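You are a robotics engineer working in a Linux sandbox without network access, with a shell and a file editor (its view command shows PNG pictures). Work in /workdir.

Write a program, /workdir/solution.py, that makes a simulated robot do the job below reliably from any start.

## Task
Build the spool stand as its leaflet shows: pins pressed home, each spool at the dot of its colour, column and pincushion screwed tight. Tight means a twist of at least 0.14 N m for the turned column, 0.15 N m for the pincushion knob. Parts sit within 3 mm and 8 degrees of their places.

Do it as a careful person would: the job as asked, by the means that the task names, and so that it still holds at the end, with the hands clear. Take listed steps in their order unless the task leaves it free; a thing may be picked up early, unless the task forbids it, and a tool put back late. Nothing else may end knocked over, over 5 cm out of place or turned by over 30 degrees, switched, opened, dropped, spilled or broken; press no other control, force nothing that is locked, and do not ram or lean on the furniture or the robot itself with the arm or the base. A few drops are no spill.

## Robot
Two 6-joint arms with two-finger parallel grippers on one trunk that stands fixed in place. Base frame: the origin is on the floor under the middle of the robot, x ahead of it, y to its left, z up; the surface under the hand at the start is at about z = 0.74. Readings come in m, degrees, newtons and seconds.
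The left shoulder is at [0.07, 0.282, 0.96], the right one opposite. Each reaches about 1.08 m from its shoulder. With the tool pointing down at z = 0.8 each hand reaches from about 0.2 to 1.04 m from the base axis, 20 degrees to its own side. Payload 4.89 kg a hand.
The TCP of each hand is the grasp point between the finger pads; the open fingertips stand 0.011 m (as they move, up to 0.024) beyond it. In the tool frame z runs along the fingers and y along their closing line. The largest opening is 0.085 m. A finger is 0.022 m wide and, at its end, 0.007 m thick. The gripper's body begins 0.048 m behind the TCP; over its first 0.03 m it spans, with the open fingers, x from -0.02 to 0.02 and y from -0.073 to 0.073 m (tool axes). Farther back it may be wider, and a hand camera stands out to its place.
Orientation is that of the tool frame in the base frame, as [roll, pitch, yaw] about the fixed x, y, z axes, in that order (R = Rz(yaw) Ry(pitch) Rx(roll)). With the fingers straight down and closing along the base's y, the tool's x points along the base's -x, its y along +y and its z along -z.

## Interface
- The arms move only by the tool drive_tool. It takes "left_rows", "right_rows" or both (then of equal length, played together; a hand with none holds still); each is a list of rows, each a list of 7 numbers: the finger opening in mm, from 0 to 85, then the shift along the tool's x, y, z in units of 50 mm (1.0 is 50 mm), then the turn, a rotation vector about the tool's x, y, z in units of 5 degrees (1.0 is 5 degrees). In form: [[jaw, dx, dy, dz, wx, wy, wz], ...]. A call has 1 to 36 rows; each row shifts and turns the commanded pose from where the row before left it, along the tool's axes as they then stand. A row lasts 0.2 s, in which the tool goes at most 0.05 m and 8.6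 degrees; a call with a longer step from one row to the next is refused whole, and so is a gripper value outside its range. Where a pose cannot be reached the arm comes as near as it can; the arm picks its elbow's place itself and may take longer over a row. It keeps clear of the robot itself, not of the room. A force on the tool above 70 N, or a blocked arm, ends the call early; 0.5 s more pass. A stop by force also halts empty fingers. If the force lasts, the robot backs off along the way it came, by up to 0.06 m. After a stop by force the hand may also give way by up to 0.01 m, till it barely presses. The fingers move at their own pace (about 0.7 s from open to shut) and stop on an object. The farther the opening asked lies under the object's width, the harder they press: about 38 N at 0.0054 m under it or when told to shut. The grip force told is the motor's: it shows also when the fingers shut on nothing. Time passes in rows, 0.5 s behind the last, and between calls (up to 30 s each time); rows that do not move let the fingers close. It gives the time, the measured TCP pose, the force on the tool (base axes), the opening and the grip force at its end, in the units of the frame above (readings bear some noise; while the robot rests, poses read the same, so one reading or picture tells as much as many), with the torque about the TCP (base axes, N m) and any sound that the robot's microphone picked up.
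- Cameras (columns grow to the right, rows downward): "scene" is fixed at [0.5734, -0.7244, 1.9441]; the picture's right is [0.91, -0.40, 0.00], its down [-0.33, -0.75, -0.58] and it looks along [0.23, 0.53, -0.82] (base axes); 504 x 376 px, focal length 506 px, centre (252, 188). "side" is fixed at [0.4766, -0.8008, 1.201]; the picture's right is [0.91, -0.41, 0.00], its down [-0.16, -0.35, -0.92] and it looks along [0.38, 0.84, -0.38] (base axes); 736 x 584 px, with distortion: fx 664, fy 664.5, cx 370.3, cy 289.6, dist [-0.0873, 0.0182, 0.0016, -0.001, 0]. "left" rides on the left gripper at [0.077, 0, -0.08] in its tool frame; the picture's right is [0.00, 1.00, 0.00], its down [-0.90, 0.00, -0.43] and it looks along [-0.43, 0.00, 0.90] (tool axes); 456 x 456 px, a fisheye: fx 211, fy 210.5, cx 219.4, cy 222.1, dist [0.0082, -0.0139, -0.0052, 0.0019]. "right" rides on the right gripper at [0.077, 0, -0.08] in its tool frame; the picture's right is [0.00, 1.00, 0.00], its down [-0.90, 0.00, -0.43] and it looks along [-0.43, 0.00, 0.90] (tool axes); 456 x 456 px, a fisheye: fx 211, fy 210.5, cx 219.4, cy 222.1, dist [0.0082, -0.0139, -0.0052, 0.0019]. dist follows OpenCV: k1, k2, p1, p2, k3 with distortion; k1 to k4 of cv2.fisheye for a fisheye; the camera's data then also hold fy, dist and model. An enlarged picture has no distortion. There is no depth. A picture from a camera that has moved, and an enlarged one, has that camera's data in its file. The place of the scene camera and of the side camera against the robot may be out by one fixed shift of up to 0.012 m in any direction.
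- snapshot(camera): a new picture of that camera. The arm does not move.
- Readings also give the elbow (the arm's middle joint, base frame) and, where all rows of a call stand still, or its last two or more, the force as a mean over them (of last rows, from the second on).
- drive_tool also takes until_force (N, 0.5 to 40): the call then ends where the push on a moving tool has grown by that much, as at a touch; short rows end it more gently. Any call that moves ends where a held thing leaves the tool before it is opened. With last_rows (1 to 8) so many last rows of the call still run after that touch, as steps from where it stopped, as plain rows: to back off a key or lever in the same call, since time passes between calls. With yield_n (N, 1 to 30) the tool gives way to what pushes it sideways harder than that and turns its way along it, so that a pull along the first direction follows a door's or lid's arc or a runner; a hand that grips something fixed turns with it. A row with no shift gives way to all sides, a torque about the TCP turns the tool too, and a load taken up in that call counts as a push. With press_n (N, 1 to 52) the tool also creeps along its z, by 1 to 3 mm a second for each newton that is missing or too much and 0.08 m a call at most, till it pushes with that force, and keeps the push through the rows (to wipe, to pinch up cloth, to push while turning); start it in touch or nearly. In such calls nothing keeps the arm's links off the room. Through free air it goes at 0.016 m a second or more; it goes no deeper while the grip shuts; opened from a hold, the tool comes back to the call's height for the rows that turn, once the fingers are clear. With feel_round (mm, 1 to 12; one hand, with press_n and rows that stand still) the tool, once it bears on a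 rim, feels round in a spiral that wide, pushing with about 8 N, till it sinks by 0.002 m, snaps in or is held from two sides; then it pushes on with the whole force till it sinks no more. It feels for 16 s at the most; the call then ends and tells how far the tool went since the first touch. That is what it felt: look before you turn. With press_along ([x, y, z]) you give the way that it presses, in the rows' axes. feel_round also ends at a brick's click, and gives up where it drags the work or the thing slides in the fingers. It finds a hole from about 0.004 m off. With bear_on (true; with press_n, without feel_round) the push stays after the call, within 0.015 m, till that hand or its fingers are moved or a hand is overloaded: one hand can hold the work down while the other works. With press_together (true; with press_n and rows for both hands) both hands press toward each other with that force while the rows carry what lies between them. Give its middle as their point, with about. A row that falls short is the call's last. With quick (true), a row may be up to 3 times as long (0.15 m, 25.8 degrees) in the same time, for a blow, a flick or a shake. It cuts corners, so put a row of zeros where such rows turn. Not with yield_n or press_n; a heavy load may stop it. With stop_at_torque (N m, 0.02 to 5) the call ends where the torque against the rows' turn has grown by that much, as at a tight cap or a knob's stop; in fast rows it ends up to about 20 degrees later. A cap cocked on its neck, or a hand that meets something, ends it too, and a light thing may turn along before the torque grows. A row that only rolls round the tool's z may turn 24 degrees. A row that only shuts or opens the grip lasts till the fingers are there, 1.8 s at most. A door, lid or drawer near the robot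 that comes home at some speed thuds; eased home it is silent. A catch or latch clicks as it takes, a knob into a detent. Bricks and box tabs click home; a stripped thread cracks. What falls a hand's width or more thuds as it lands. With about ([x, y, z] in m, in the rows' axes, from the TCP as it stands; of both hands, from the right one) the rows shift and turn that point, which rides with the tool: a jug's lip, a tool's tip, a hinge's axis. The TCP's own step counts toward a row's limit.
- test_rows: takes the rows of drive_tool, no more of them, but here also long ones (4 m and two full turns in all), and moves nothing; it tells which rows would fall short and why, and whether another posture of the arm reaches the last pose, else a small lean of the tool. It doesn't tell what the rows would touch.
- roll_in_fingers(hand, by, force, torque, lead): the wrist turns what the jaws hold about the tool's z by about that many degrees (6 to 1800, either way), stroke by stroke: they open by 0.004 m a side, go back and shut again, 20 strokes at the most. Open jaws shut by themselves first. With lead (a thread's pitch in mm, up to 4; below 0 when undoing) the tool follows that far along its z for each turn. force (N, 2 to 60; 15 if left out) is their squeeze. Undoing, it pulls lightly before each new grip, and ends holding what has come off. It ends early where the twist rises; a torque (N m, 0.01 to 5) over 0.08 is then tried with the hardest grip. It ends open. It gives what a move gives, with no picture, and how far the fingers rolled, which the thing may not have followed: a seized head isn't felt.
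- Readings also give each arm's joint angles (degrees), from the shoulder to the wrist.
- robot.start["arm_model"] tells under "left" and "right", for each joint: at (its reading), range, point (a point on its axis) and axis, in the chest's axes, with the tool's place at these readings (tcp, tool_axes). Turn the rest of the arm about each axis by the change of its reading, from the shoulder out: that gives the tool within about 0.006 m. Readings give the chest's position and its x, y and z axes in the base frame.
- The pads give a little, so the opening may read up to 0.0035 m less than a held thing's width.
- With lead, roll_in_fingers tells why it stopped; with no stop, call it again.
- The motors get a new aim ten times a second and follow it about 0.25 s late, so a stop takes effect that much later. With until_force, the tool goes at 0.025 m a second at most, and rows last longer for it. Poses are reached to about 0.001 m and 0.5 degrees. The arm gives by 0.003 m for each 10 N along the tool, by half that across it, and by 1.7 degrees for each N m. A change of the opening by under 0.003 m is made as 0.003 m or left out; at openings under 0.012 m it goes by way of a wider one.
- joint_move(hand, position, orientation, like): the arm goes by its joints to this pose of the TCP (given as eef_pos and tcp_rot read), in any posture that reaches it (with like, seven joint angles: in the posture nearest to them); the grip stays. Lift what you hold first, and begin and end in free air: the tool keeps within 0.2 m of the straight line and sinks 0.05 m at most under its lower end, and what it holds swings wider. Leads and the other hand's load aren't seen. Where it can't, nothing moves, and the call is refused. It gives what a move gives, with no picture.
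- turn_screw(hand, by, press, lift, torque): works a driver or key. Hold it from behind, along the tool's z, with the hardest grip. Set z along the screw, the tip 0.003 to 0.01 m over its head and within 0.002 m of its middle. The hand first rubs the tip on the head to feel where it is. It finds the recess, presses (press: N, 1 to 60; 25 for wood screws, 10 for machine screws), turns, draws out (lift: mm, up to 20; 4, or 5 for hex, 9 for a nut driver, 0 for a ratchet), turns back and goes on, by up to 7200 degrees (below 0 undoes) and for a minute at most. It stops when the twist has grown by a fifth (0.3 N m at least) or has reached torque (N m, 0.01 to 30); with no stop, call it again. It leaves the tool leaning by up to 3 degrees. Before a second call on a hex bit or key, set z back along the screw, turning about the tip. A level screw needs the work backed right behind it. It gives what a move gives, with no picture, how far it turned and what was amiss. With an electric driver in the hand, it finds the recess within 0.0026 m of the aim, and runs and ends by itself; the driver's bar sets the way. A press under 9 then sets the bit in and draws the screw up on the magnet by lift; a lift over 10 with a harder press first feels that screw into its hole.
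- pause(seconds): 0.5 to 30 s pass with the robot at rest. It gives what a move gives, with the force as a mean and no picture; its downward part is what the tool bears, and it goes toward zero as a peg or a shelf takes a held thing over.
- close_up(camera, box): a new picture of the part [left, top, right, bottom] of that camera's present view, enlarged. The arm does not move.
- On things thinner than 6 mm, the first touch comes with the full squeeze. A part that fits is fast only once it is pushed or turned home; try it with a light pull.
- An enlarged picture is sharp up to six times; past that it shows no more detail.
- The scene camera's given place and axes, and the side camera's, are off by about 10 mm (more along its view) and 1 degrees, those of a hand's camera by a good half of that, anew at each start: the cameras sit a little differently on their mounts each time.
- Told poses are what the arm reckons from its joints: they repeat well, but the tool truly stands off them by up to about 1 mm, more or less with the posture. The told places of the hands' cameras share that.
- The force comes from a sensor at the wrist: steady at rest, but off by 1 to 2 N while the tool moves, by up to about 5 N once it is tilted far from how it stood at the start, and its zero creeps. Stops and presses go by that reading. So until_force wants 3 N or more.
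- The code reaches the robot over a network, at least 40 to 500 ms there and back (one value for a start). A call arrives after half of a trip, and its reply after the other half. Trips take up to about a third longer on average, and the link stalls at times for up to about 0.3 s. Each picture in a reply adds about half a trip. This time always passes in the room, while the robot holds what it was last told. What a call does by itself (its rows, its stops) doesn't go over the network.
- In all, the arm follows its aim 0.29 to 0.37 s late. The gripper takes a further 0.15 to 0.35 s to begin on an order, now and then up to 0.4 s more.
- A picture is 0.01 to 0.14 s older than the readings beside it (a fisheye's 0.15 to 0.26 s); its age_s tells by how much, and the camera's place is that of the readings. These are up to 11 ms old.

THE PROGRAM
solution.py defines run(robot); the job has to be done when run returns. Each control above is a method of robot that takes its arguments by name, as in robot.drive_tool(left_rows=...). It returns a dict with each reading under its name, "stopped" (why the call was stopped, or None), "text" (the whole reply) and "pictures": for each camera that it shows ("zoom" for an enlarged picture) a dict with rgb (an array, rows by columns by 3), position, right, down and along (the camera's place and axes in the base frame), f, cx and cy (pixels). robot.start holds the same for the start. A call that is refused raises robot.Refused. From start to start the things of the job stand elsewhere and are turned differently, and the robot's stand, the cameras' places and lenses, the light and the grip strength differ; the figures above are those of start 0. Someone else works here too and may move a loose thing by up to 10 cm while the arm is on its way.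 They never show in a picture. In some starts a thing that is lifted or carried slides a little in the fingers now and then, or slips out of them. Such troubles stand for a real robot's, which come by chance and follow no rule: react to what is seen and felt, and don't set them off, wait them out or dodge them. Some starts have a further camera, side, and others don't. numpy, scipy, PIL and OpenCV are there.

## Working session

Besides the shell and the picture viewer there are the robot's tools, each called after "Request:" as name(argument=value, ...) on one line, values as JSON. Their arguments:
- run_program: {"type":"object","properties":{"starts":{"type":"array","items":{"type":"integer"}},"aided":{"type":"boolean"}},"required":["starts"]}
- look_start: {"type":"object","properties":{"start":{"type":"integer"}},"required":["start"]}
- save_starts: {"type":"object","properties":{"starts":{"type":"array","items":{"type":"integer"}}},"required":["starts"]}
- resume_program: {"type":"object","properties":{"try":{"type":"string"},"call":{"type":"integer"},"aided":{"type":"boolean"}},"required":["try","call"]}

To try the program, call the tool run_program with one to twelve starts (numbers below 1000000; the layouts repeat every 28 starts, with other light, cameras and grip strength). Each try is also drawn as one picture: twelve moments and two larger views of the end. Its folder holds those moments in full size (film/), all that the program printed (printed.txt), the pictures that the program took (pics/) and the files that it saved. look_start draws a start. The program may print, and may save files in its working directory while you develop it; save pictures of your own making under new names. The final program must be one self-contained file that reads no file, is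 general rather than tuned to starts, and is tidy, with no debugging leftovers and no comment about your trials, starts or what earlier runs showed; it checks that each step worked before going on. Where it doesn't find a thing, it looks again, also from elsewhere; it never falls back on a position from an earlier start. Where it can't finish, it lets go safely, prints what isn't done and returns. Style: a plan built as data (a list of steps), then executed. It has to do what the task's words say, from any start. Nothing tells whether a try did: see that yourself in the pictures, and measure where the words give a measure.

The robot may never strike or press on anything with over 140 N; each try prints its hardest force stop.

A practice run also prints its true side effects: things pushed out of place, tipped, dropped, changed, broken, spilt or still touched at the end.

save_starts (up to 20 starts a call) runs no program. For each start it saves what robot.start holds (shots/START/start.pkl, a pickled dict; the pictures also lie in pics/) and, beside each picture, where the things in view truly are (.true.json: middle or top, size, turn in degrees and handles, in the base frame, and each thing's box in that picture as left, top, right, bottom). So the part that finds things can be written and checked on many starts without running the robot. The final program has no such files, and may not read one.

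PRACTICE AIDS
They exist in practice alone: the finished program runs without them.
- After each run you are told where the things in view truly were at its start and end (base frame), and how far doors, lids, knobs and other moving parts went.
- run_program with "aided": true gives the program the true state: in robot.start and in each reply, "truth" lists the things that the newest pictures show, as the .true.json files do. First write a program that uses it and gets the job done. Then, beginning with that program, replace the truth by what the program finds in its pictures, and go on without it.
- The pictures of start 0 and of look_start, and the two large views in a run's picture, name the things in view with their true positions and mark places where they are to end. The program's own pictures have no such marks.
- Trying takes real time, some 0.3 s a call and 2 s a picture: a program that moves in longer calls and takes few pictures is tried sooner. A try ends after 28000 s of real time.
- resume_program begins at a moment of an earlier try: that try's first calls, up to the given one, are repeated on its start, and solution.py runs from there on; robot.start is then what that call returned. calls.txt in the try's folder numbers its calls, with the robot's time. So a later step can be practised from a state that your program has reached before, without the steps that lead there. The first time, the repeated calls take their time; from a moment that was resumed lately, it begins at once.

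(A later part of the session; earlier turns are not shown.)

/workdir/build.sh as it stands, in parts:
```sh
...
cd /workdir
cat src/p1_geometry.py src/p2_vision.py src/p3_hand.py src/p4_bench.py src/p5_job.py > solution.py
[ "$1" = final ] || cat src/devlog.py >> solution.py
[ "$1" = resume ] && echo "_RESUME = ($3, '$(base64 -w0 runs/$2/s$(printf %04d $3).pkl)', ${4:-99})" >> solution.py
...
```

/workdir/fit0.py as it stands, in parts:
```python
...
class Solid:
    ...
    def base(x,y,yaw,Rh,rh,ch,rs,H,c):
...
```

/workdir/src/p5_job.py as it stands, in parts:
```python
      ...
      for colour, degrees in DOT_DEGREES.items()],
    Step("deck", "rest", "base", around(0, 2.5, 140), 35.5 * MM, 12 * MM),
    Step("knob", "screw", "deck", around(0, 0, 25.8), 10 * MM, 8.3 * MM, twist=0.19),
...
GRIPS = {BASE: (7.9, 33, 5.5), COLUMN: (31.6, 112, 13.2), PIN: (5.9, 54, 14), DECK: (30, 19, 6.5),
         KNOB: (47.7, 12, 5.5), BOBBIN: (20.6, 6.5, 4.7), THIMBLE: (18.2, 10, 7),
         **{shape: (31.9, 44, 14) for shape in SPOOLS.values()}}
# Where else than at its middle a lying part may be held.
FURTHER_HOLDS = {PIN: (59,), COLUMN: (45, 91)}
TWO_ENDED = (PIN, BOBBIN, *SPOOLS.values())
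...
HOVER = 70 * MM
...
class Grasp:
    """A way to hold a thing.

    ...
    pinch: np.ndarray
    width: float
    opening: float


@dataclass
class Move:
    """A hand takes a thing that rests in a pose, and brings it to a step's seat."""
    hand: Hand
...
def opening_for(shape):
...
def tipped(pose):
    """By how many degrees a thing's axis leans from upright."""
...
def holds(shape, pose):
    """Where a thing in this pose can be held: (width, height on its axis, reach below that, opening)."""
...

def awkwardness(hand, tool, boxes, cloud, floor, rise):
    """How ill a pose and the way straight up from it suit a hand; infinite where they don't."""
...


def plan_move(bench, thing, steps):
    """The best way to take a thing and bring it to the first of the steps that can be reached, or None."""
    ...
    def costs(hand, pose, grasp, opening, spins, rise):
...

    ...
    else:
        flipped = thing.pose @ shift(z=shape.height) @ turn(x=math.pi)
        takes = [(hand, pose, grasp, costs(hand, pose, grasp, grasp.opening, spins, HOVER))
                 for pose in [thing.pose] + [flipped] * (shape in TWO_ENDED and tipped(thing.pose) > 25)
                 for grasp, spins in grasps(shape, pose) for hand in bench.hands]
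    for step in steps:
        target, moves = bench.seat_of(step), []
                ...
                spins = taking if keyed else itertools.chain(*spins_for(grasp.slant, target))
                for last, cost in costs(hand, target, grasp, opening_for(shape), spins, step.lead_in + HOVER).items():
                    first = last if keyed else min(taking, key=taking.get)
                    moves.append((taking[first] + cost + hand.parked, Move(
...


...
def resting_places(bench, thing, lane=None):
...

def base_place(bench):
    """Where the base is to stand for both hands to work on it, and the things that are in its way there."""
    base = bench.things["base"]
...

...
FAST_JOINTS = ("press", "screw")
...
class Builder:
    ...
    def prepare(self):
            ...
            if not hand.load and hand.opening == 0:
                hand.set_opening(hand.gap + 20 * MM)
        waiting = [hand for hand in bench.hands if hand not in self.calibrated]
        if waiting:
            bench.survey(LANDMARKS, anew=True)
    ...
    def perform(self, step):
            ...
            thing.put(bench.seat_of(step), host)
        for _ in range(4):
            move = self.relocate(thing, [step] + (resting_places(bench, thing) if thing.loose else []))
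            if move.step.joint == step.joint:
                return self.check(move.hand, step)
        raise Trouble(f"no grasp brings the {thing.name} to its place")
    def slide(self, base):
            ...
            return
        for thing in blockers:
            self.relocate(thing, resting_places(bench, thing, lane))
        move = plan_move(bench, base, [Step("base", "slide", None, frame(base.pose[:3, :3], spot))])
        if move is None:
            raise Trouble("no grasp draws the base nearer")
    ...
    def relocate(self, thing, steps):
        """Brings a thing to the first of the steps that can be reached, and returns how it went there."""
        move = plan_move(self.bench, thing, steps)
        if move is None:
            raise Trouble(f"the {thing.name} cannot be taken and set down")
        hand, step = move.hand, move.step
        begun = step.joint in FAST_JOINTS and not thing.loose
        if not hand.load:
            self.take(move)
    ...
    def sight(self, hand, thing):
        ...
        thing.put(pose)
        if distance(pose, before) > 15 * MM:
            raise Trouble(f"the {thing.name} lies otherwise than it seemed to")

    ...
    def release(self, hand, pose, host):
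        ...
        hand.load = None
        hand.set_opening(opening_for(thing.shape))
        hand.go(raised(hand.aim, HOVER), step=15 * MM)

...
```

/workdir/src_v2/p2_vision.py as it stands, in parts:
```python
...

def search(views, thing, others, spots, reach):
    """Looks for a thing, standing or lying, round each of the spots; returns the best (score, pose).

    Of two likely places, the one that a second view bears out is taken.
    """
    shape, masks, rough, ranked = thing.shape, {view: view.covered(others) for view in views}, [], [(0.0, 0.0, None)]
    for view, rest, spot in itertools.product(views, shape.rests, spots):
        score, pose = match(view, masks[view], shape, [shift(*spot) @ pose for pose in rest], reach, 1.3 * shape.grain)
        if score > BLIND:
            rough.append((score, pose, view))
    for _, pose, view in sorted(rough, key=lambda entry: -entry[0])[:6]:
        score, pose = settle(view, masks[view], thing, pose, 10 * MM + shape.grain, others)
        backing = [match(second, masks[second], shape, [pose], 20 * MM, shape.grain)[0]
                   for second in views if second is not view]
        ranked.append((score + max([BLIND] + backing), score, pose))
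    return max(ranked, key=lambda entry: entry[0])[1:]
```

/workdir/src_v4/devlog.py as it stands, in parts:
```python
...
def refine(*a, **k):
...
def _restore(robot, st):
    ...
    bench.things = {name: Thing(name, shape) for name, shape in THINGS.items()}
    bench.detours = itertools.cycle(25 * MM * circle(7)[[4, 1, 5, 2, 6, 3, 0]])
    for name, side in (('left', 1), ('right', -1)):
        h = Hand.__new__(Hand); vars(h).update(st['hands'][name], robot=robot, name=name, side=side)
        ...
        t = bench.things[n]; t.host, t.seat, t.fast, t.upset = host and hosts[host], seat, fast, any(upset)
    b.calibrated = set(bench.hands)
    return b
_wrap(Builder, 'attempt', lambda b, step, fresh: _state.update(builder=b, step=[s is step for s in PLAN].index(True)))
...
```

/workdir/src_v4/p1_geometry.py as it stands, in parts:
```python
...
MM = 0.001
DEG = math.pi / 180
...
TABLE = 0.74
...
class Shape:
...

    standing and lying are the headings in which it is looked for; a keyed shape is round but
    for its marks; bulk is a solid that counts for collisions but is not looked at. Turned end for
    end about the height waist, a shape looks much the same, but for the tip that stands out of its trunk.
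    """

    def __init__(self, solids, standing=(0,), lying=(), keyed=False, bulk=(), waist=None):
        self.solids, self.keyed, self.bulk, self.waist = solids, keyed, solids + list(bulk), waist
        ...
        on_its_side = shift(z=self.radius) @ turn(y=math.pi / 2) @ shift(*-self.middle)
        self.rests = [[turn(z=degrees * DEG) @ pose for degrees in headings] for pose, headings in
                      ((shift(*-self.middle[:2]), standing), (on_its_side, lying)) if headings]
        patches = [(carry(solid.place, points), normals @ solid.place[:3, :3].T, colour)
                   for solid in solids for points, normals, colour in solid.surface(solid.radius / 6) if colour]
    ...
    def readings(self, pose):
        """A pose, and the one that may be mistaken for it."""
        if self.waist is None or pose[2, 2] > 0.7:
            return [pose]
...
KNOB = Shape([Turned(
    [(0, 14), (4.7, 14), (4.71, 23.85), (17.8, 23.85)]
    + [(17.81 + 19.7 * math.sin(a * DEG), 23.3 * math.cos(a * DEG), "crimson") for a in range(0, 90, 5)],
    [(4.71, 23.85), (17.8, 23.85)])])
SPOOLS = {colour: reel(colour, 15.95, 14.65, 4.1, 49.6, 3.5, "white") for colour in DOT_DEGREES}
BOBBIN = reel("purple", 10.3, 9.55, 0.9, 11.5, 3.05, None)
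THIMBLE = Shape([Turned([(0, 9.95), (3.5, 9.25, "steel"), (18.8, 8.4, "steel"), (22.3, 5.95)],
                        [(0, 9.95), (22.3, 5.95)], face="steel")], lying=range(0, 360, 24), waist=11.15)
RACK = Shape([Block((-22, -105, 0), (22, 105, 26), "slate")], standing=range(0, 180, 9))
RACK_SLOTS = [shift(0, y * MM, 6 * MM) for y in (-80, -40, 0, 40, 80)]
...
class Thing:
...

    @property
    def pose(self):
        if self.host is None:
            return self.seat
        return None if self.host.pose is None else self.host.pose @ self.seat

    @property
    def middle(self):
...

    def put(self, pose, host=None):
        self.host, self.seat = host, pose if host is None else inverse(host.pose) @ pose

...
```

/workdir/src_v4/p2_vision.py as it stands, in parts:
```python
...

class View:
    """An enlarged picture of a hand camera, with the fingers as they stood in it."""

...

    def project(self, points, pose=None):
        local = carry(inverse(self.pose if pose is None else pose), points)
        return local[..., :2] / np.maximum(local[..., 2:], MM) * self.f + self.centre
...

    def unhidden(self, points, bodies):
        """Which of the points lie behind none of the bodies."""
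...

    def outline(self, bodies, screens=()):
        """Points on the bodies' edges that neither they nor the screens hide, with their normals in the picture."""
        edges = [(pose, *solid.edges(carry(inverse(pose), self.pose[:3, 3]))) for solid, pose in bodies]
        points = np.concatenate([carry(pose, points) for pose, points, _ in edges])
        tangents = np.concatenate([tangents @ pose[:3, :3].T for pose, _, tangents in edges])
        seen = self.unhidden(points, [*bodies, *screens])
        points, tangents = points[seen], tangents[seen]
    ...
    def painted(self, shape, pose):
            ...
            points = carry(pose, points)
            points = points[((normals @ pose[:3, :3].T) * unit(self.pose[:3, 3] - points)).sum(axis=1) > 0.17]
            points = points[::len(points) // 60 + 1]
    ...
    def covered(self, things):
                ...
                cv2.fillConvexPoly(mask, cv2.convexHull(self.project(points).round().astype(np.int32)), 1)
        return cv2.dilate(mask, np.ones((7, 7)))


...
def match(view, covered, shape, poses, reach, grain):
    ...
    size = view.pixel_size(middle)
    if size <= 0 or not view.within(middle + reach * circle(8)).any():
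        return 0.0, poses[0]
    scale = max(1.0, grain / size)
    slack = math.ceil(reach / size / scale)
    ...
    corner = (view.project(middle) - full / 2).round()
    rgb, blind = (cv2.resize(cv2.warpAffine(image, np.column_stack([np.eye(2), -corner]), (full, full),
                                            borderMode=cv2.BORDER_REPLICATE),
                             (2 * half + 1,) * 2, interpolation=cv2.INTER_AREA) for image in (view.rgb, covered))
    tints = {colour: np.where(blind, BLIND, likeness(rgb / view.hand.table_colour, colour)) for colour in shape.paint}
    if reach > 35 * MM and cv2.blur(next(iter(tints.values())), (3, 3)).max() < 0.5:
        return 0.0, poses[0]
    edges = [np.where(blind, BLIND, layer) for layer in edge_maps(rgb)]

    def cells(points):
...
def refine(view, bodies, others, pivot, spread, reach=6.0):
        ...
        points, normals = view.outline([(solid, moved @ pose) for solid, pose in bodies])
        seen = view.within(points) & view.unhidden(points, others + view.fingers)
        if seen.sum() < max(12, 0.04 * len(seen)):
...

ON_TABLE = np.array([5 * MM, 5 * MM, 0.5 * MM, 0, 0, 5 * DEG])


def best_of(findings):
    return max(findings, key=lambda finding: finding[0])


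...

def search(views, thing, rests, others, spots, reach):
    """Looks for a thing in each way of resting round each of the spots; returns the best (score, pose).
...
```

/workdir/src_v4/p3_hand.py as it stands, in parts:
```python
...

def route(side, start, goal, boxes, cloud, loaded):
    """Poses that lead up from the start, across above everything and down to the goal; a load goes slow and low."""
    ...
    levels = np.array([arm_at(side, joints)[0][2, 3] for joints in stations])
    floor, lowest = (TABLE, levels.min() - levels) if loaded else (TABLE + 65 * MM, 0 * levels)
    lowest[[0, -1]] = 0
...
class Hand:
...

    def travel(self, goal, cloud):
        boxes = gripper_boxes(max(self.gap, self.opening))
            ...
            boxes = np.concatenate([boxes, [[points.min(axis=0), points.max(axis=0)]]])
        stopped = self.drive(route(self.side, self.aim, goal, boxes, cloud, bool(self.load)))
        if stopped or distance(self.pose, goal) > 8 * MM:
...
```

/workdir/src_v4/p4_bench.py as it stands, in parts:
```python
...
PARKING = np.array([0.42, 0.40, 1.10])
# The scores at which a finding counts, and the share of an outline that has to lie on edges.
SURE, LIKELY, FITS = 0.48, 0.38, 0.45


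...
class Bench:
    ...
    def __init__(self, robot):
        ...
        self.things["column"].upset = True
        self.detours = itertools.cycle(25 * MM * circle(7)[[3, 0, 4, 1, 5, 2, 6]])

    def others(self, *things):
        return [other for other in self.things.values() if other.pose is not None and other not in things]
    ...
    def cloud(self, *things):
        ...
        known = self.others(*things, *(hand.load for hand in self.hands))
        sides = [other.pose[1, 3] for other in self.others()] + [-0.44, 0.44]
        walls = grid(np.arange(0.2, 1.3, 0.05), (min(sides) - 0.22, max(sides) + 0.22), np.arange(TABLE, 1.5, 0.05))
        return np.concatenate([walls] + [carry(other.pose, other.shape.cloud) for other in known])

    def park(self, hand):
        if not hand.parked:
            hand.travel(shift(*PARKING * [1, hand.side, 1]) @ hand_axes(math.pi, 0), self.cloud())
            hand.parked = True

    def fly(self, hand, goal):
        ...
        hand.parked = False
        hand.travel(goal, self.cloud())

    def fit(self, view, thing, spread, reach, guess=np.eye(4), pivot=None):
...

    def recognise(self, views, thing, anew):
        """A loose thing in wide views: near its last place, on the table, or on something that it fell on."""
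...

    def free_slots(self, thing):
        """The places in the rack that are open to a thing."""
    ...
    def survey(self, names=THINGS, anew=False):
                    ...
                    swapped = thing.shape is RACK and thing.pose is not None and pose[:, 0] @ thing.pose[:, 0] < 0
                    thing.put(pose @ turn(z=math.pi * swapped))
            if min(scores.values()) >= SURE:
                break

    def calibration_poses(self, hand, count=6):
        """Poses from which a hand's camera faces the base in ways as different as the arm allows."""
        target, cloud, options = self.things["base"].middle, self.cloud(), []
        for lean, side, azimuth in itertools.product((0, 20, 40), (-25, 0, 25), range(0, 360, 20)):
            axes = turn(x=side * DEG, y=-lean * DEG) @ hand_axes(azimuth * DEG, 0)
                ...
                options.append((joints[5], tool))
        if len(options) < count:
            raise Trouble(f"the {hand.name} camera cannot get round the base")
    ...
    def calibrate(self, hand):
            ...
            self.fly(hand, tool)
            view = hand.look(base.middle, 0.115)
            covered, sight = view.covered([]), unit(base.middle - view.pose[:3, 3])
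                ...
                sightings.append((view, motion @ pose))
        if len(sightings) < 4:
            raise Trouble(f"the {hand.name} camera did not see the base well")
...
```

```bash
cd /workdir && python - <<'E'
import re
def edit(f,pairs):
    s=open(f).read()
    for a,b in pairs:
        assert s.count(a)==1,(f,s.count(a),a)
        s=s.replace(a,b)
    open(f,'w').write(s)

edit('src/p1_geometry.py',[
('''    standing and lying are the headings in which it is looked for; a keyed shape is round but
    for its marks; bulk is a solid that counts for collisions but is not looked at. Turned end for
    end about the height waist, a shape looks much the same, but for the tip that stands out of its trunk.
''','''    standing, lying and inverted are the headings in which it is looked for; a keyed shape is round
    but for its marks; bulk is a solid that counts for collisions but is not looked at. Turned end for
    end about the height waist, a shape looks much the same, but for the tip that stands out of its trunk.
'''),
('def __init__(self, solids, standing=(0,), lying=(), keyed=False, bulk=(), waist=None):',
 'def __init__(self, solids, standing=(0,), lying=(), inverted=(), keyed=False, bulk=(), waist=None):'),
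('''        self.rests = [[turn(z=degrees * DEG) @ pose for degrees in headings] for pose, headings in
                      ((shift(*-self.middle[:2]), standing), (on_its_side, lying)) if headings]
''','''        on_its_head = shift(z=self.height) @ turn(x=math.pi)
        self.rests = [[turn(z=degrees * DEG) @ pose for degrees in headings] for pose, headings in
                      ((shift(*-self.middle[:2]), standing), (on_its_side, lying), (on_its_head, inverted)) if headings]
'''),
('if self.waist is None or pose[2, 2] > 0.7:','if self.waist is None or abs(pose[2, 2]) > 0.7:'),
('''    [(0, 14), (4.7, 14), (4.71, 23.85), (17.8, 23.85)]
''','''    [(0, 14), (4.7, 14, "cherry"), (4.71, 23.85), (17.8, 23.85)]
'''),
('''    [(4.71, 23.85), (17.8, 23.85)])])
''','''    [(0, 4), (4.71, 23.85), (17.8, 23.85)])], lying=range(0, 360, 20), inverted=(0,))
'''),
('''                        [(0, 9.95), (22.3, 5.95)], face="steel")], lying=range(0, 360, 24), waist=11.15)
''','''                        [(0, 9.95), (0, 7), (22.3, 5.95)], face="steel")], lying=range(0, 360, 20), inverted=(0,))
'''),
('''    def put(self, pose, host=None):
''','''    @property
    def rests(self):
        """The ways in which it may rest on a flat top."""
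        return self.shape.rests[self.shape is PIN:] if self.upset else self.shape.rests[:1]

    def put(self, pose, host=None):
'''),
])

edit('src/p2_vision.py',[
('''class View:
''','''def unhidden(eye, points, bodies):
    """Which of the points lie behind none of the bodies."""
    rays = unit(eye - points)
    seen = np.ones(len(points), bool)
    for solid, pose in bodies:
        offsets = carry(pose, solid.middle) - points
        along = (offsets * rays).sum(axis=1)
        half = np.sqrt(np.maximum(solid.radius ** 2 - (offsets ** 2).sum(axis=1) + along ** 2, 0))
        near = seen & (half > 0) & (along + half > 0)
        if near.any():
            first = np.maximum(along - half, 0)[near, None]
            steps = first + ((along + half)[near, None] - first) * RAY_SHARES
            samples = points[near, None] + rays[near, None] * steps[..., None]
            seen[near] = ~solid.holds(carry(inverse(pose), samples)).any(axis=1)
    return seen


class View:
'''),
('''    def project(self, points, pose=None):
''','''    @property
    def eye(self):
        return self.pose[:3, 3]

    def project(self, points, pose=None):
'''),
])
s=open('src/p2_vision.py').read()
a=s.index('    def unhidden(self, points, bodies):'); b=s.index('    def outline(self')
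s=s[:a]+s[b:]
s=s.replace('self.unhidden(points','unhidden(self.eye, points').replace('view.unhidden(','unhidden(view.eye, ')
s=s.replace('carry(inverse(pose), self.pose[:3, 3])','carry(inverse(pose), self.eye)').replace('unit(self.pose[:3, 3] - points)).sum','unit(self.eye - points)).sum')
open('src/p2_vision.py','w').write(s)
edit('src/p2_vision.py',[
('''    if size <= 0 or not view.within(middle + reach * circle(8)).any():
        return 0.0, poses[0]
''','''    if size <= 0 or (np.abs(view.project(middle) - view.size / 2) > view.size / 2 + reach / size).any():
        return 0.0, poses[0]
'''),
('''    rgb, blind = (cv2.resize(cv2.warpAffine(image, np.column_stack([np.eye(2), -corner]), (full, full),
                                            borderMode=cv2.BORDER_REPLICATE),
                             (2 * half + 1,) * 2, interpolation=cv2.INTER_AREA) for image in (view.rgb, covered))
    tints = {colour: np.where(blind, BLIND, likeness(rgb / view.hand.table_colour, colour)) for colour in shape.paint}
    if reach > 35 * MM and cv2.blur(next(iter(tints.values())), (3, 3)).max() < 0.5:
        return 0.0, poses[0]
''','''    rgb, blind = (cv2.resize(cv2.warpAffine(image, np.column_stack([np.eye(2), -corner]), (full, full),
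                                            borderMode=cv2.BORDER_REPLICATE),
                             (2 * half + 1,) * 2, interpolation=cv2.INTER_AREA) for image in (view.rgb, covered))
    tints = {colour: np.where(blind, BLIND, likeness(rgb / view.hand.table_colour, colour)) for colour in shape.paint}
    chief = next(iter(view.painted(shape, poses[0]) or shape.paint))
    if reach > 35 * MM and cv2.blur(tints[chief], (3, 3)).max() < 0.5:
        return 0.0, poses[0]
'''),
('''        return cv2.dilate(mask, np.ones((7, 7)))
''','''        return cv2.dilate(mask, np.ones((7, 7)), borderType=cv2.BORDER_CONSTANT, borderValue=1)
'''),
])
s=open('src/p2_vision.py').read()
a=s.index('def search(')
s=s[:a]+'''def search(views, thing, others, spots, reach):
    """Looks for a thing in each way of resting round each of the spots; yields the likelier (score, pose).

    A place that a second view bears out scores higher.
    """
    shape, masks, rough = thing.shape, {view: view.covered(others) for view in views}, []
    for view, rest, spot in itertools.product(views, thing.rests, spots):
        score, pose = match(view, masks[view], shape, [shift(*spot) @ pose for pose in rest], reach, 1.3 * shape.grain)
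        if score > BLIND + 0.01:
            rough.append((score, pose, view))
    for _, pose, view in sorted(rough, key=lambda entry: -entry[0])[:5 * len(thing.rests) + 1]:
        score, pose = settle(view, masks[view], thing, pose, 10 * MM + shape.grain, others)
        backing = [match(second, masks[second], shape, [pose], 20 * MM, shape.grain)[0]
                   for second in views if second is not view]
        yield (score + max([0.7 * score] + backing)) / 1.7, pose


def base_in(view, base):
    """The base's pose as a camera that is not yet calibrated sees it, or None."""
    covered, pose = view.covered([]), base.pose
    for reach in (35 * MM, 8 * MM):
        sight = unit(carry(pose, BASE.middle) - view.eye)
        _, pose = best_of(match(view, covered, BASE, [shift(*depth * MM * sight) @ pose], reach, 2 * MM)
                          for depth in range(-36, 37, 6))
    score, pose = settle(view, covered, base, pose, 3 * MM, [])
    motion, share = refine(view, bodies_of(BASE.solids, pose), [], pose, np.array([6 * MM] * 3 + [2 * DEG] * 3))
    return motion @ pose if min(score, share) > SURE else None
'''
s=s.replace('''def best_of(findings):
    return max(findings, key=lambda finding: finding[0])
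''','''def best_of(findings):
    return max(findings, key=lambda finding: finding[0], default=(0.0, None))
''')
s=s.replace('''ON_TABLE = np.array([5 * MM, 5 * MM, 0.5 * MM, 0, 0, 5 * DEG])
''','''ON_TABLE = np.array([5 * MM, 5 * MM, 0.5 * MM, 0, 0, 5 * DEG])
# The scores at which a finding counts, and the share of an outline that has to lie on edges.
SURE, LIKELY, FITS = 0.48, 0.38, 0.45
''')
open('src/p2_vision.py','w').write(s)

edit('src/p3_hand.py',[
('''def route(side, start, goal, boxes, cloud, loaded):''','''def route(side, start, goal, boxes, cloud, floor, loaded):'''),
('''if loaded else (TABLE + 65 * MM, 0 * levels)''','''if loaded else (floor, 0 * levels)'''),
('''    def travel(self, goal, cloud):''','''    def travel(self, goal, cloud, floor):'''),
('''boxes, cloud, bool(self.load)))''','''boxes, cloud, floor, bool(self.load)))'''),
])

s=open('src/p4_bench.py').read()
s=s.replace('''# The scores at which a finding counts, and the share of an outline that has to lie on edges.
SURE, LIKELY, FITS = 0.48, 0.38, 0.45
''','')
a=s.index('    def recognise(self'); b=s.index('    def free_slots(')
s=s[:a]+'''    def findings(self, views, thing, fallen):
        """Where a thing seems to be, as (score, pose): in the rack, on the table or on something that it fell on."""
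        others, rack = self.others(*self.with_riders(thing)), self.things["rack"]
        for view, slot in itertools.product(views, self.free_slots(thing)):
            yield settle(view, view.covered([other for other in others if other is not rack]), thing, rack.pose @ slot,
                         4 * MM, others)
        cell = 0.1 if thing.shape.extent < 0.05 else 0.15
        spots = grid(np.arange(0.45, 1.26, cell), np.arange(-0.65, 0.66, cell), [TABLE])
        yield from search(views, thing, others, spots, 0.55 * cell)
        for ledge in [other for other in others if fallen and other.shape in LEDGES]:
            top = carry(ledge.pose, UP * LEDGES[ledge.shape])
            hiding = [other for other in others if other is not ledge and (
                other.pose[2, 3] + other.shape.height > top[2] or not ledge.rides_on(other))]
            for score, pose in search(views, thing, hiding, [top], ledge.shape.radius):
                under = np.append(carry(pose, thing.shape.middle)[:2], top[2] - 2 * MM)
                if ledge.shape.solids[0].holds(carry(inverse(ledge.pose), under)):
                    yield score, pose

    def recognise(self, views, thing, anew):
        """A loose thing in wide views, as (score, pose): near its last place, or else wherever it is."""
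        others = self.others(*self.with_riders(thing))
        if thing.pose is not None and not anew:
            if any(part.fast for part in self.with_riders(thing)) and any(self.follow(view, thing) for view in views):
                return 1.0, thing.pose
            score, pose = best_of(settle(view, view.covered(others), thing, thing.pose, 15 * MM, others) for view in views)
            if score > LIKELY:
                return 1.0, pose
        if anew or thing.shape in (LEAFLET, BASE, RACK):
            return best_of(self.findings(views, thing, fallen=False))
        return self.track_down(views, thing)

    def track_down(self, views, thing):
        """Looks from close by at the likeliest places of a part that has gone."""
        spots, tried = [] if thing.pose is None else [(SURE, thing.middle)], []
        thing.lose()
        spots += [(score, carry(pose, thing.shape.middle)) for score, pose in self.findings(views, thing, fallen=True)]
        for score, spot in sorted(spots, key=lambda entry: -entry[0]):
            if score > BLIND and len(tried) < 3 and all(math.dist(spot, other) > 25 * MM for other in tried):
                tried.append(spot)
                score, pose = best_of(self.findings(self.close_views(spot, thing.shape.extent), thing, fallen=True))
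                if score > LIKELY:
                    return 1.0, pose
        return 0.0, None

    def vantages(self, hand, target):
        """The poses, clear of everything, from which a hand's camera faces a point, each with its wrist's roll."""
        cloud = self.cloud()
        for lean, side, azimuth in itertools.product((0, 20, 40), (-25, 0, 25), range(0, 360, 20)):
            axes = turn(x=side * DEG, y=-lean * DEG) @ hand_axes(azimuth * DEG, 0)
            sight = (axes @ hand.mount)[:3, 2]
            tool = hand.camera_at(target - 0.27 * sight, axes)
            joints = joints_for(hand.side, tool, spare=15 * MM)
            if joints is not None and sight[2] < -0.7 and clearance(
                    tool, gripper_boxes(WIDEST), cloud, TABLE + 50 * MM, arm_at(hand.side, joints)[1]) > 40 * MM:
                yield joints[5], tool

    def close_views(self, spot, extent):
        """A view of a spot from where the least of it is hidden, or none if no hand gets there."""
        points, bodies, options = spot + extent * np.vstack([circle(8), circle(8) / 2]), bulk_of(self.others()), []
        for hand in [hand for hand in self.hands if not hand.load]:
            for roll, tool in self.vantages(hand, spot):
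                camera = tool @ hand.mount
                options.append((unhidden(camera[:3, 3], points, bodies).mean() - abs(camera[2, 2] + 0.88)
                                - 0.05 * abs(roll), hand, tool))
        if not options:
            return []
        _, hand, tool = best_of(options)
        self.fly(hand, tool)
        return [hand.look(spot, extent + 30 * MM)]

'''+s[b:]
a=s.index('    def calibration_poses('); b=s.index('        if len(options) < count:')
s=s[:a]+'''    def calibration_poses(self, hand, count=6):
        """Poses from which a hand's camera faces the base in ways as different as the arm allows."""
        options = list(self.vantages(hand, self.things["base"].middle))
'''+s[b:]
a=s.index('            view = hand.look(base.middle, 0.115)'); b=s.index('        if len(sightings) < 4:')
s=s[:a]+'''            view = hand.look(base.middle, 0.125)
            seen = base_in(view, base)
            if seen is not None:
                sightings.append((view, seen))
'''+s[b:]
open('src/p4_bench.py','w').write(s)
edit('src/p4_bench.py',[
('''        self.detours = itertools.cycle(25 * MM * circle(7)[[3, 0, 4, 1, 5, 2, 6]])
''','''        self.detours = itertools.cycle(25 * MM * circle(7)[[3, 0, 4, 1, 5, 2, 6]])
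        self.sides = [-0.44, 0.44]
'''),
('''        sides = [other.pose[1, 3] for other in self.others()] + [-0.44, 0.44]
        walls = grid(np.arange(0.2, 1.3, 0.05), (min(sides) - 0.22, max(sides) + 0.22), np.arange(TABLE, 1.5, 0.05))
''','''        walls = grid(np.arange(0.2, 1.3, 0.05), (min(self.sides) - 0.22, max(self.sides) + 0.22), np.arange(TABLE, 1.5, 0.05))
'''),
('''    def park(self, hand):
        if not hand.parked:
            hand.travel(shift(*PARKING * [1, hand.side, 1]) @ hand_axes(math.pi, 0), self.cloud())
''','''    def floor(self):
        """The height above which an empty hand travels, clear of any part that is not where it is thought to be."""
        return TABLE + (COLUMN.height + 10 * MM if self.things["column"].pose is None else 65 * MM)

    def park(self, hand):
        if not hand.parked:
            hand.travel(shift(*PARKING * [1, hand.side, 1]) @ hand_axes(math.pi, 0), self.cloud(), self.floor())
'''),
('''        hand.travel(goal, self.cloud())
''','''        hand.travel(goal, self.cloud(), self.floor())
'''),
('''                    thing.put(pose @ turn(z=math.pi * swapped))
''','''                    thing.put(pose @ turn(z=math.pi * swapped))
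                    self.sides.append(pose[1, 3])
'''),
])

edit('src/p5_job.py',[
('around(0, 2.5, 140)','around(0, 3.5, 140)'),
('FURTHER_HOLDS = {PIN: (59,), COLUMN: (45, 91)}','FURTHER_HOLDS = {PIN: (59,), COLUMN: (45, 91)}'),
('''    width: float
    opening: float

''','''    width: float
    opening: float

    def release_for(self, shape):
        return max(self.opening, opening_for(shape))

'''),
('''def awkwardness(''','''def end_grasps(shape, pose):
    """The ways to hold a lying thing by its two ends, which need no room at its sides."""
    if abs(pose[2, 2]) < 0.2 and shape.height + 11 * MM < WIDEST:
        for quarter, across in itertools.product((-90, 90), (0, -7.5, 7.5)):
            pinch = np.array([across * MM, 0, fingertip(shape.height) - min(shape.radius, 12 * MM) + 1.0 * MM])
            tool = shift(z=shape.height / 2) @ hand_axes(0, 90 * DEG) @ turn(z=quarter * DEG) @ shift(*-pinch)
            yield Grasp(tool, 90, pinch, shape.height, shape.height + 11 * MM), [0]


def readings_for_grasp(thing):
    """A thing's pose, with its x axis downward if it lies, and then also end for end if its ends are alike."""
    pose, shape = thing.pose, thing.shape
    if abs(pose[2, 2]) > 0.9:
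        return [pose]
    pose = pose @ turn(z=heading(-pose[2]))
    return [pose] + [pose @ shift(z=shape.height) @ turn(x=math.pi)] * (shape in TWO_ENDED)


def awkwardness('''),
('''        flipped = thing.pose @ shift(z=shape.height) @ turn(x=math.pi)
        takes = [(hand, pose, grasp, costs(hand, pose, grasp, grasp.opening, spins, HOVER))
                 for pose in [thing.pose] + [flipped] * (shape in TWO_ENDED and tipped(thing.pose) > 25)
                 for grasp, spins in grasps(shape, pose) for hand in bench.hands]
''','''        takes = [(hand, pose, grasp, costs(hand, pose, grasp, grasp.opening, spins, HOVER))
                 for pose in readings_for_grasp(thing) for hand in bench.hands
                 for grasp, spins in [*grasps(shape, pose), *end_grasps(shape, pose)]]
'''),
('''                for last, cost in costs(hand, target, grasp, opening_for(shape), spins, step.lead_in + HOVER).items():
''','''                setting = costs(hand, target, grasp, grasp.release_for(shape), spins, step.lead_in + HOVER)
                for last, cost in setting.items():
'''),
('''def base_place(bench):
''','''def room_for(bench, thing):
    """A move that sets aside the nearest of the parts that crowd a thing, or None."""
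    tree = cKDTree(carry(thing.pose, thing.shape.cloud))
    gaps = {other: tree.query(carry(other.pose, other.shape.cloud))[0].min() for other in bench.others(thing)
            if other.host is None and other.shape in GRIPS and other.shape is not BASE}
    moves = (plan_move(bench, other, resting_places(bench, other, (thing.middle, thing.middle)))
             for other in sorted(gaps, key=gaps.get) if gaps[other] < 70 * MM)
    return next(filter(None, moves), None)


def base_place(bench):
'''),
('''                hand.set_opening(hand.gap + 20 * MM)
''','''                hand.set_opening(hand.gap + 20 * MM)
                hand.go(raised(hand.aim, HOVER), step=15 * MM)
'''),
('''        for _ in range(4):
            move = self.relocate(thing, [step] + (resting_places(bench, thing) if thing.loose else []))
            if move.step.joint == step.joint:
''','''        for _ in range(6):
            move = self.relocate(thing, [step] + (resting_places(bench, thing) if thing.loose else []))
            if move.step.joint == step.joint:
'''),
('''        """Brings a thing to the first of the steps that can be reached, and returns how it went there."""
        move = plan_move(self.bench, thing, steps)
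        if move is None:
            raise Trouble(f"the {thing.name} cannot be taken and set down")
        hand, step = move.hand, move.step
        begun = step.joint in FAST_JOINTS and not thing.loose
''','''        """Brings a thing to the first of the steps that can be reached, or else makes room for it; returns the move."""
        move = plan_move(self.bench, thing, steps) or thing.loose and room_for(self.bench, thing)
        if not move:
            raise Trouble(f"the {thing.name} cannot be taken and set down")
        hand, step = move.hand, move.step
        begun = step.joint in FAST_JOINTS and not thing.loose
'''),
('''        for thing in blockers:
            self.relocate(thing, resting_places(bench, thing, lane))
''','''        for thing in blockers:
            if self.relocate(thing, resting_places(bench, thing, lane)).thing is not thing:
                raise Trouble(f"the {thing.name} is still in the way")
'''),
('''        if distance(pose, before) > 15 * MM:
''','''        if distance(pose, before) > 15 * MM or np.linalg.norm(rotation_between(before, pose)) > 20 * DEG:
'''),
('''        hand.set_opening(opening_for(thing.shape))
''','''        hand.set_opening(hand.grasp.release_for(thing.shape))
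'''),
])
edit('src/devlog.py',[
("    bench.detours = itertools.cycle(25 * MM * circle(7)[[4, 1, 5, 2, 6, 3, 0]])\n","    bench.detours = itertools.cycle(25 * MM * circle(7)[[4, 1, 5, 2, 6, 3, 0]])\n"),
("    b.calibrated = set(bench.hands)\n","    b.calibrated = set(bench.hands); bench.sides = [-0.44, 0.44] + [t.pose[1, 3] for t in bench.others()]\n"),
])
E
./build.sh && grep -n "unhidden" *.py | grep -v "^all.py\|^solution.py" | cut -c1-120 | head; cat t_hov.py t_pano.py
```

```text
1918 solution.py
t_col.py:25:        p,_=v.outline(S.bodies_of(sh.solids,P)); p=p[v.unhidden(p,allb+v.fingers)]
t_col.py:49:                    p=p[v.within(p)&v.unhidden(p,allb)]
t_col2.py:6:        pts=pts[v.within(pts)]; pts=pts[v.unhidden(pts,v.fingers)]
t_colours.py:9:    ring=np.concatenate([S.circle(40)*(sh.radius+k) for k in(.008,.014)])+P[:3,3]; ring=ring[v.unhidden(r
t_shape.py:16:    p,n=view.outline(S.bodies_of(shape.solids,pose)); seen=view.within(p)&view.unhidden(p,list(others)+vie
from shot import *
import collections
seen=set(); out=collections.defaultdict(list)
for run,call,q in lines(r'settle (.*?) score (\S+) .* at \[(.*?)\] truth-est \[(.*?)\]',*sys.argv[1:]):
    if (run,call) in seen or call<58 or q[1]=='base' and call<62: continue
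    seen.add((run,call)); truth=(np.array(q[3].split(),float)+np.array(q[4].split(),float))*MM
    b,h,v=shot(run,call); t=b.bench.things[q[1]]
    sc,p=S.settle(v,v.covered([]),t,t.pose,.014,b.bench.others(t)); err=(truth-S.carry(p,[0,0,t.shape.height/2]))/MM
    extra=''
    if 'spool' in t.name:
        wrong=max(S.settle(v,v.covered([]),o,p,.003,[])[0] for o in b.bench.things.values() if 'spool' in o.name and o is not t); out['wrong colour'].append(wrong)
    if t.name=='column' and S.tipped(p)>45: extra=[round(float(S.tip_shows(v,t.shape,r)),2) for r in t.shape.readings(p)]
    if np.abs(err).max()>2 or sc<.48 or extra: print(run,call,t.name,round(sc,2),'old',q[2],err.round(1),extra,flush=True)
    if np.abs(err).max()<5: out[t.name.split()[0]].append(sc)
for k,x in out.items(): print(k,len(x),np.percentile(x,[0,50,100]).round(2))
from shot import *
for d in sorted(glob.glob('runs/012_*'))[int(sys.argv[1])::2]:
    run=d[5:]; calls=[int(f.split('/v')[1][:4]) for f in sorted(glob.glob(d+'/v*_pano.jpg'))]
    cal=max(c for r,c,q in lines('calibrated') if r==run); pair=[c for c in calls if c>cal][:2]
    truth={}
    for r,c,q in lines(r'recognise (.*?) [\d.]+ \[(.*?)\] tipped \d+ truth-est \[(.*?)\]'):
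        if r==run and c>=pair[1] and q[1] not in truth: truth[q[1]]=(np.array(q[2].split(),float)+np.array(q[3].split(),float))*MM
    b0,h0,v0=shot(run,pair[0],True); b,h,v=shot(run,pair[1],True); bench=b.bench; msg=[]; t0=time.time()
    for t in bench.things.values():
        if t.host is None:
            sc,p=bench.recognise([v0,v],t,True)
            if sc>S.LIKELY: t.put(p)
            e=min([np.linalg.norm((x-S.carry(p,[0,0,t.shape.height/2]))[:2])/MM for n,x in truth.items() if n.split()[0]==t.name.split()[0]] or [0]) if p is not None else 0
            msg.append(f"{t.name[:3]} {sc:.2f}"+(f'!{e:.0f}' if e>7 else ''))
    print(run[-3:],f'{time.time()-t0:.0f}s',' '.join(msg),flush=True)
```

```bash
cd /workdir; ls; wc -l src/*.py; cat build.sh
```

```text
__pycache__
all.py
ba0.py
build.sh
data.py
dev.py
exp.py
fit0.py
lg
lib0.py
meas.py
meas2.py
mk.py
mont.py
pics
rect.py
replay.py
runs
shot.py
shots
solution.py
src
src_v2
src_v3
src_v4
start0
t_24.py
t_col.py
t_col2.py
t_col3.py
t_colhead.py
t_colours.py
t_det.py
t_dry.py
t_fing.py
t_hand.py
t_hand2.py
t_hov.py
t_hover.py
t_k.py
t_kin.py
t_knob.py
t_leaf.py
t_leaf2.py
t_lost.py
t_mock.py
t_mount.py
t_pano.py
t_pin.py
t_pin2.py
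t_prof.py
t_rim.py
t_shape.py
t_shape_col.py
t_st.py
t_th.py
t_th2.py
t_v3.py
t_v3b.py
t_wall.py
t_wide.py
t_x.py
tmp
truthlib.py
vis0.py
  133 src/devlog.py
  432 src/p1_geometry.py
  343 src/p2_vision.py
  211 src/p3_hand.py
  223 src/p4_bench.py
  576 src/p5_job.py
 1918 total
#!/bin/bash
# build.sh [final] | build.sh resume RUN CALL [last step] | build.sh drop N
cd /workdir
cat src/p1_geometry.py src/p2_vision.py src/p3_hand.py src/p4_bench.py src/p5_job.py > solution.py
[ "$1" = final ] || cat src/devlog.py >> solution.py
[ "$1" = resume ] && echo "_RESUME = ($3, '$(base64 -w0 runs/$2/s$(printf %04d $3).pkl)', ${4:-99})" >> solution.py
[ "$1" = drop ] && echo "_INJECT = $2" >> solution.py
python -m py_compile solution.py && wc -l solution.py
```

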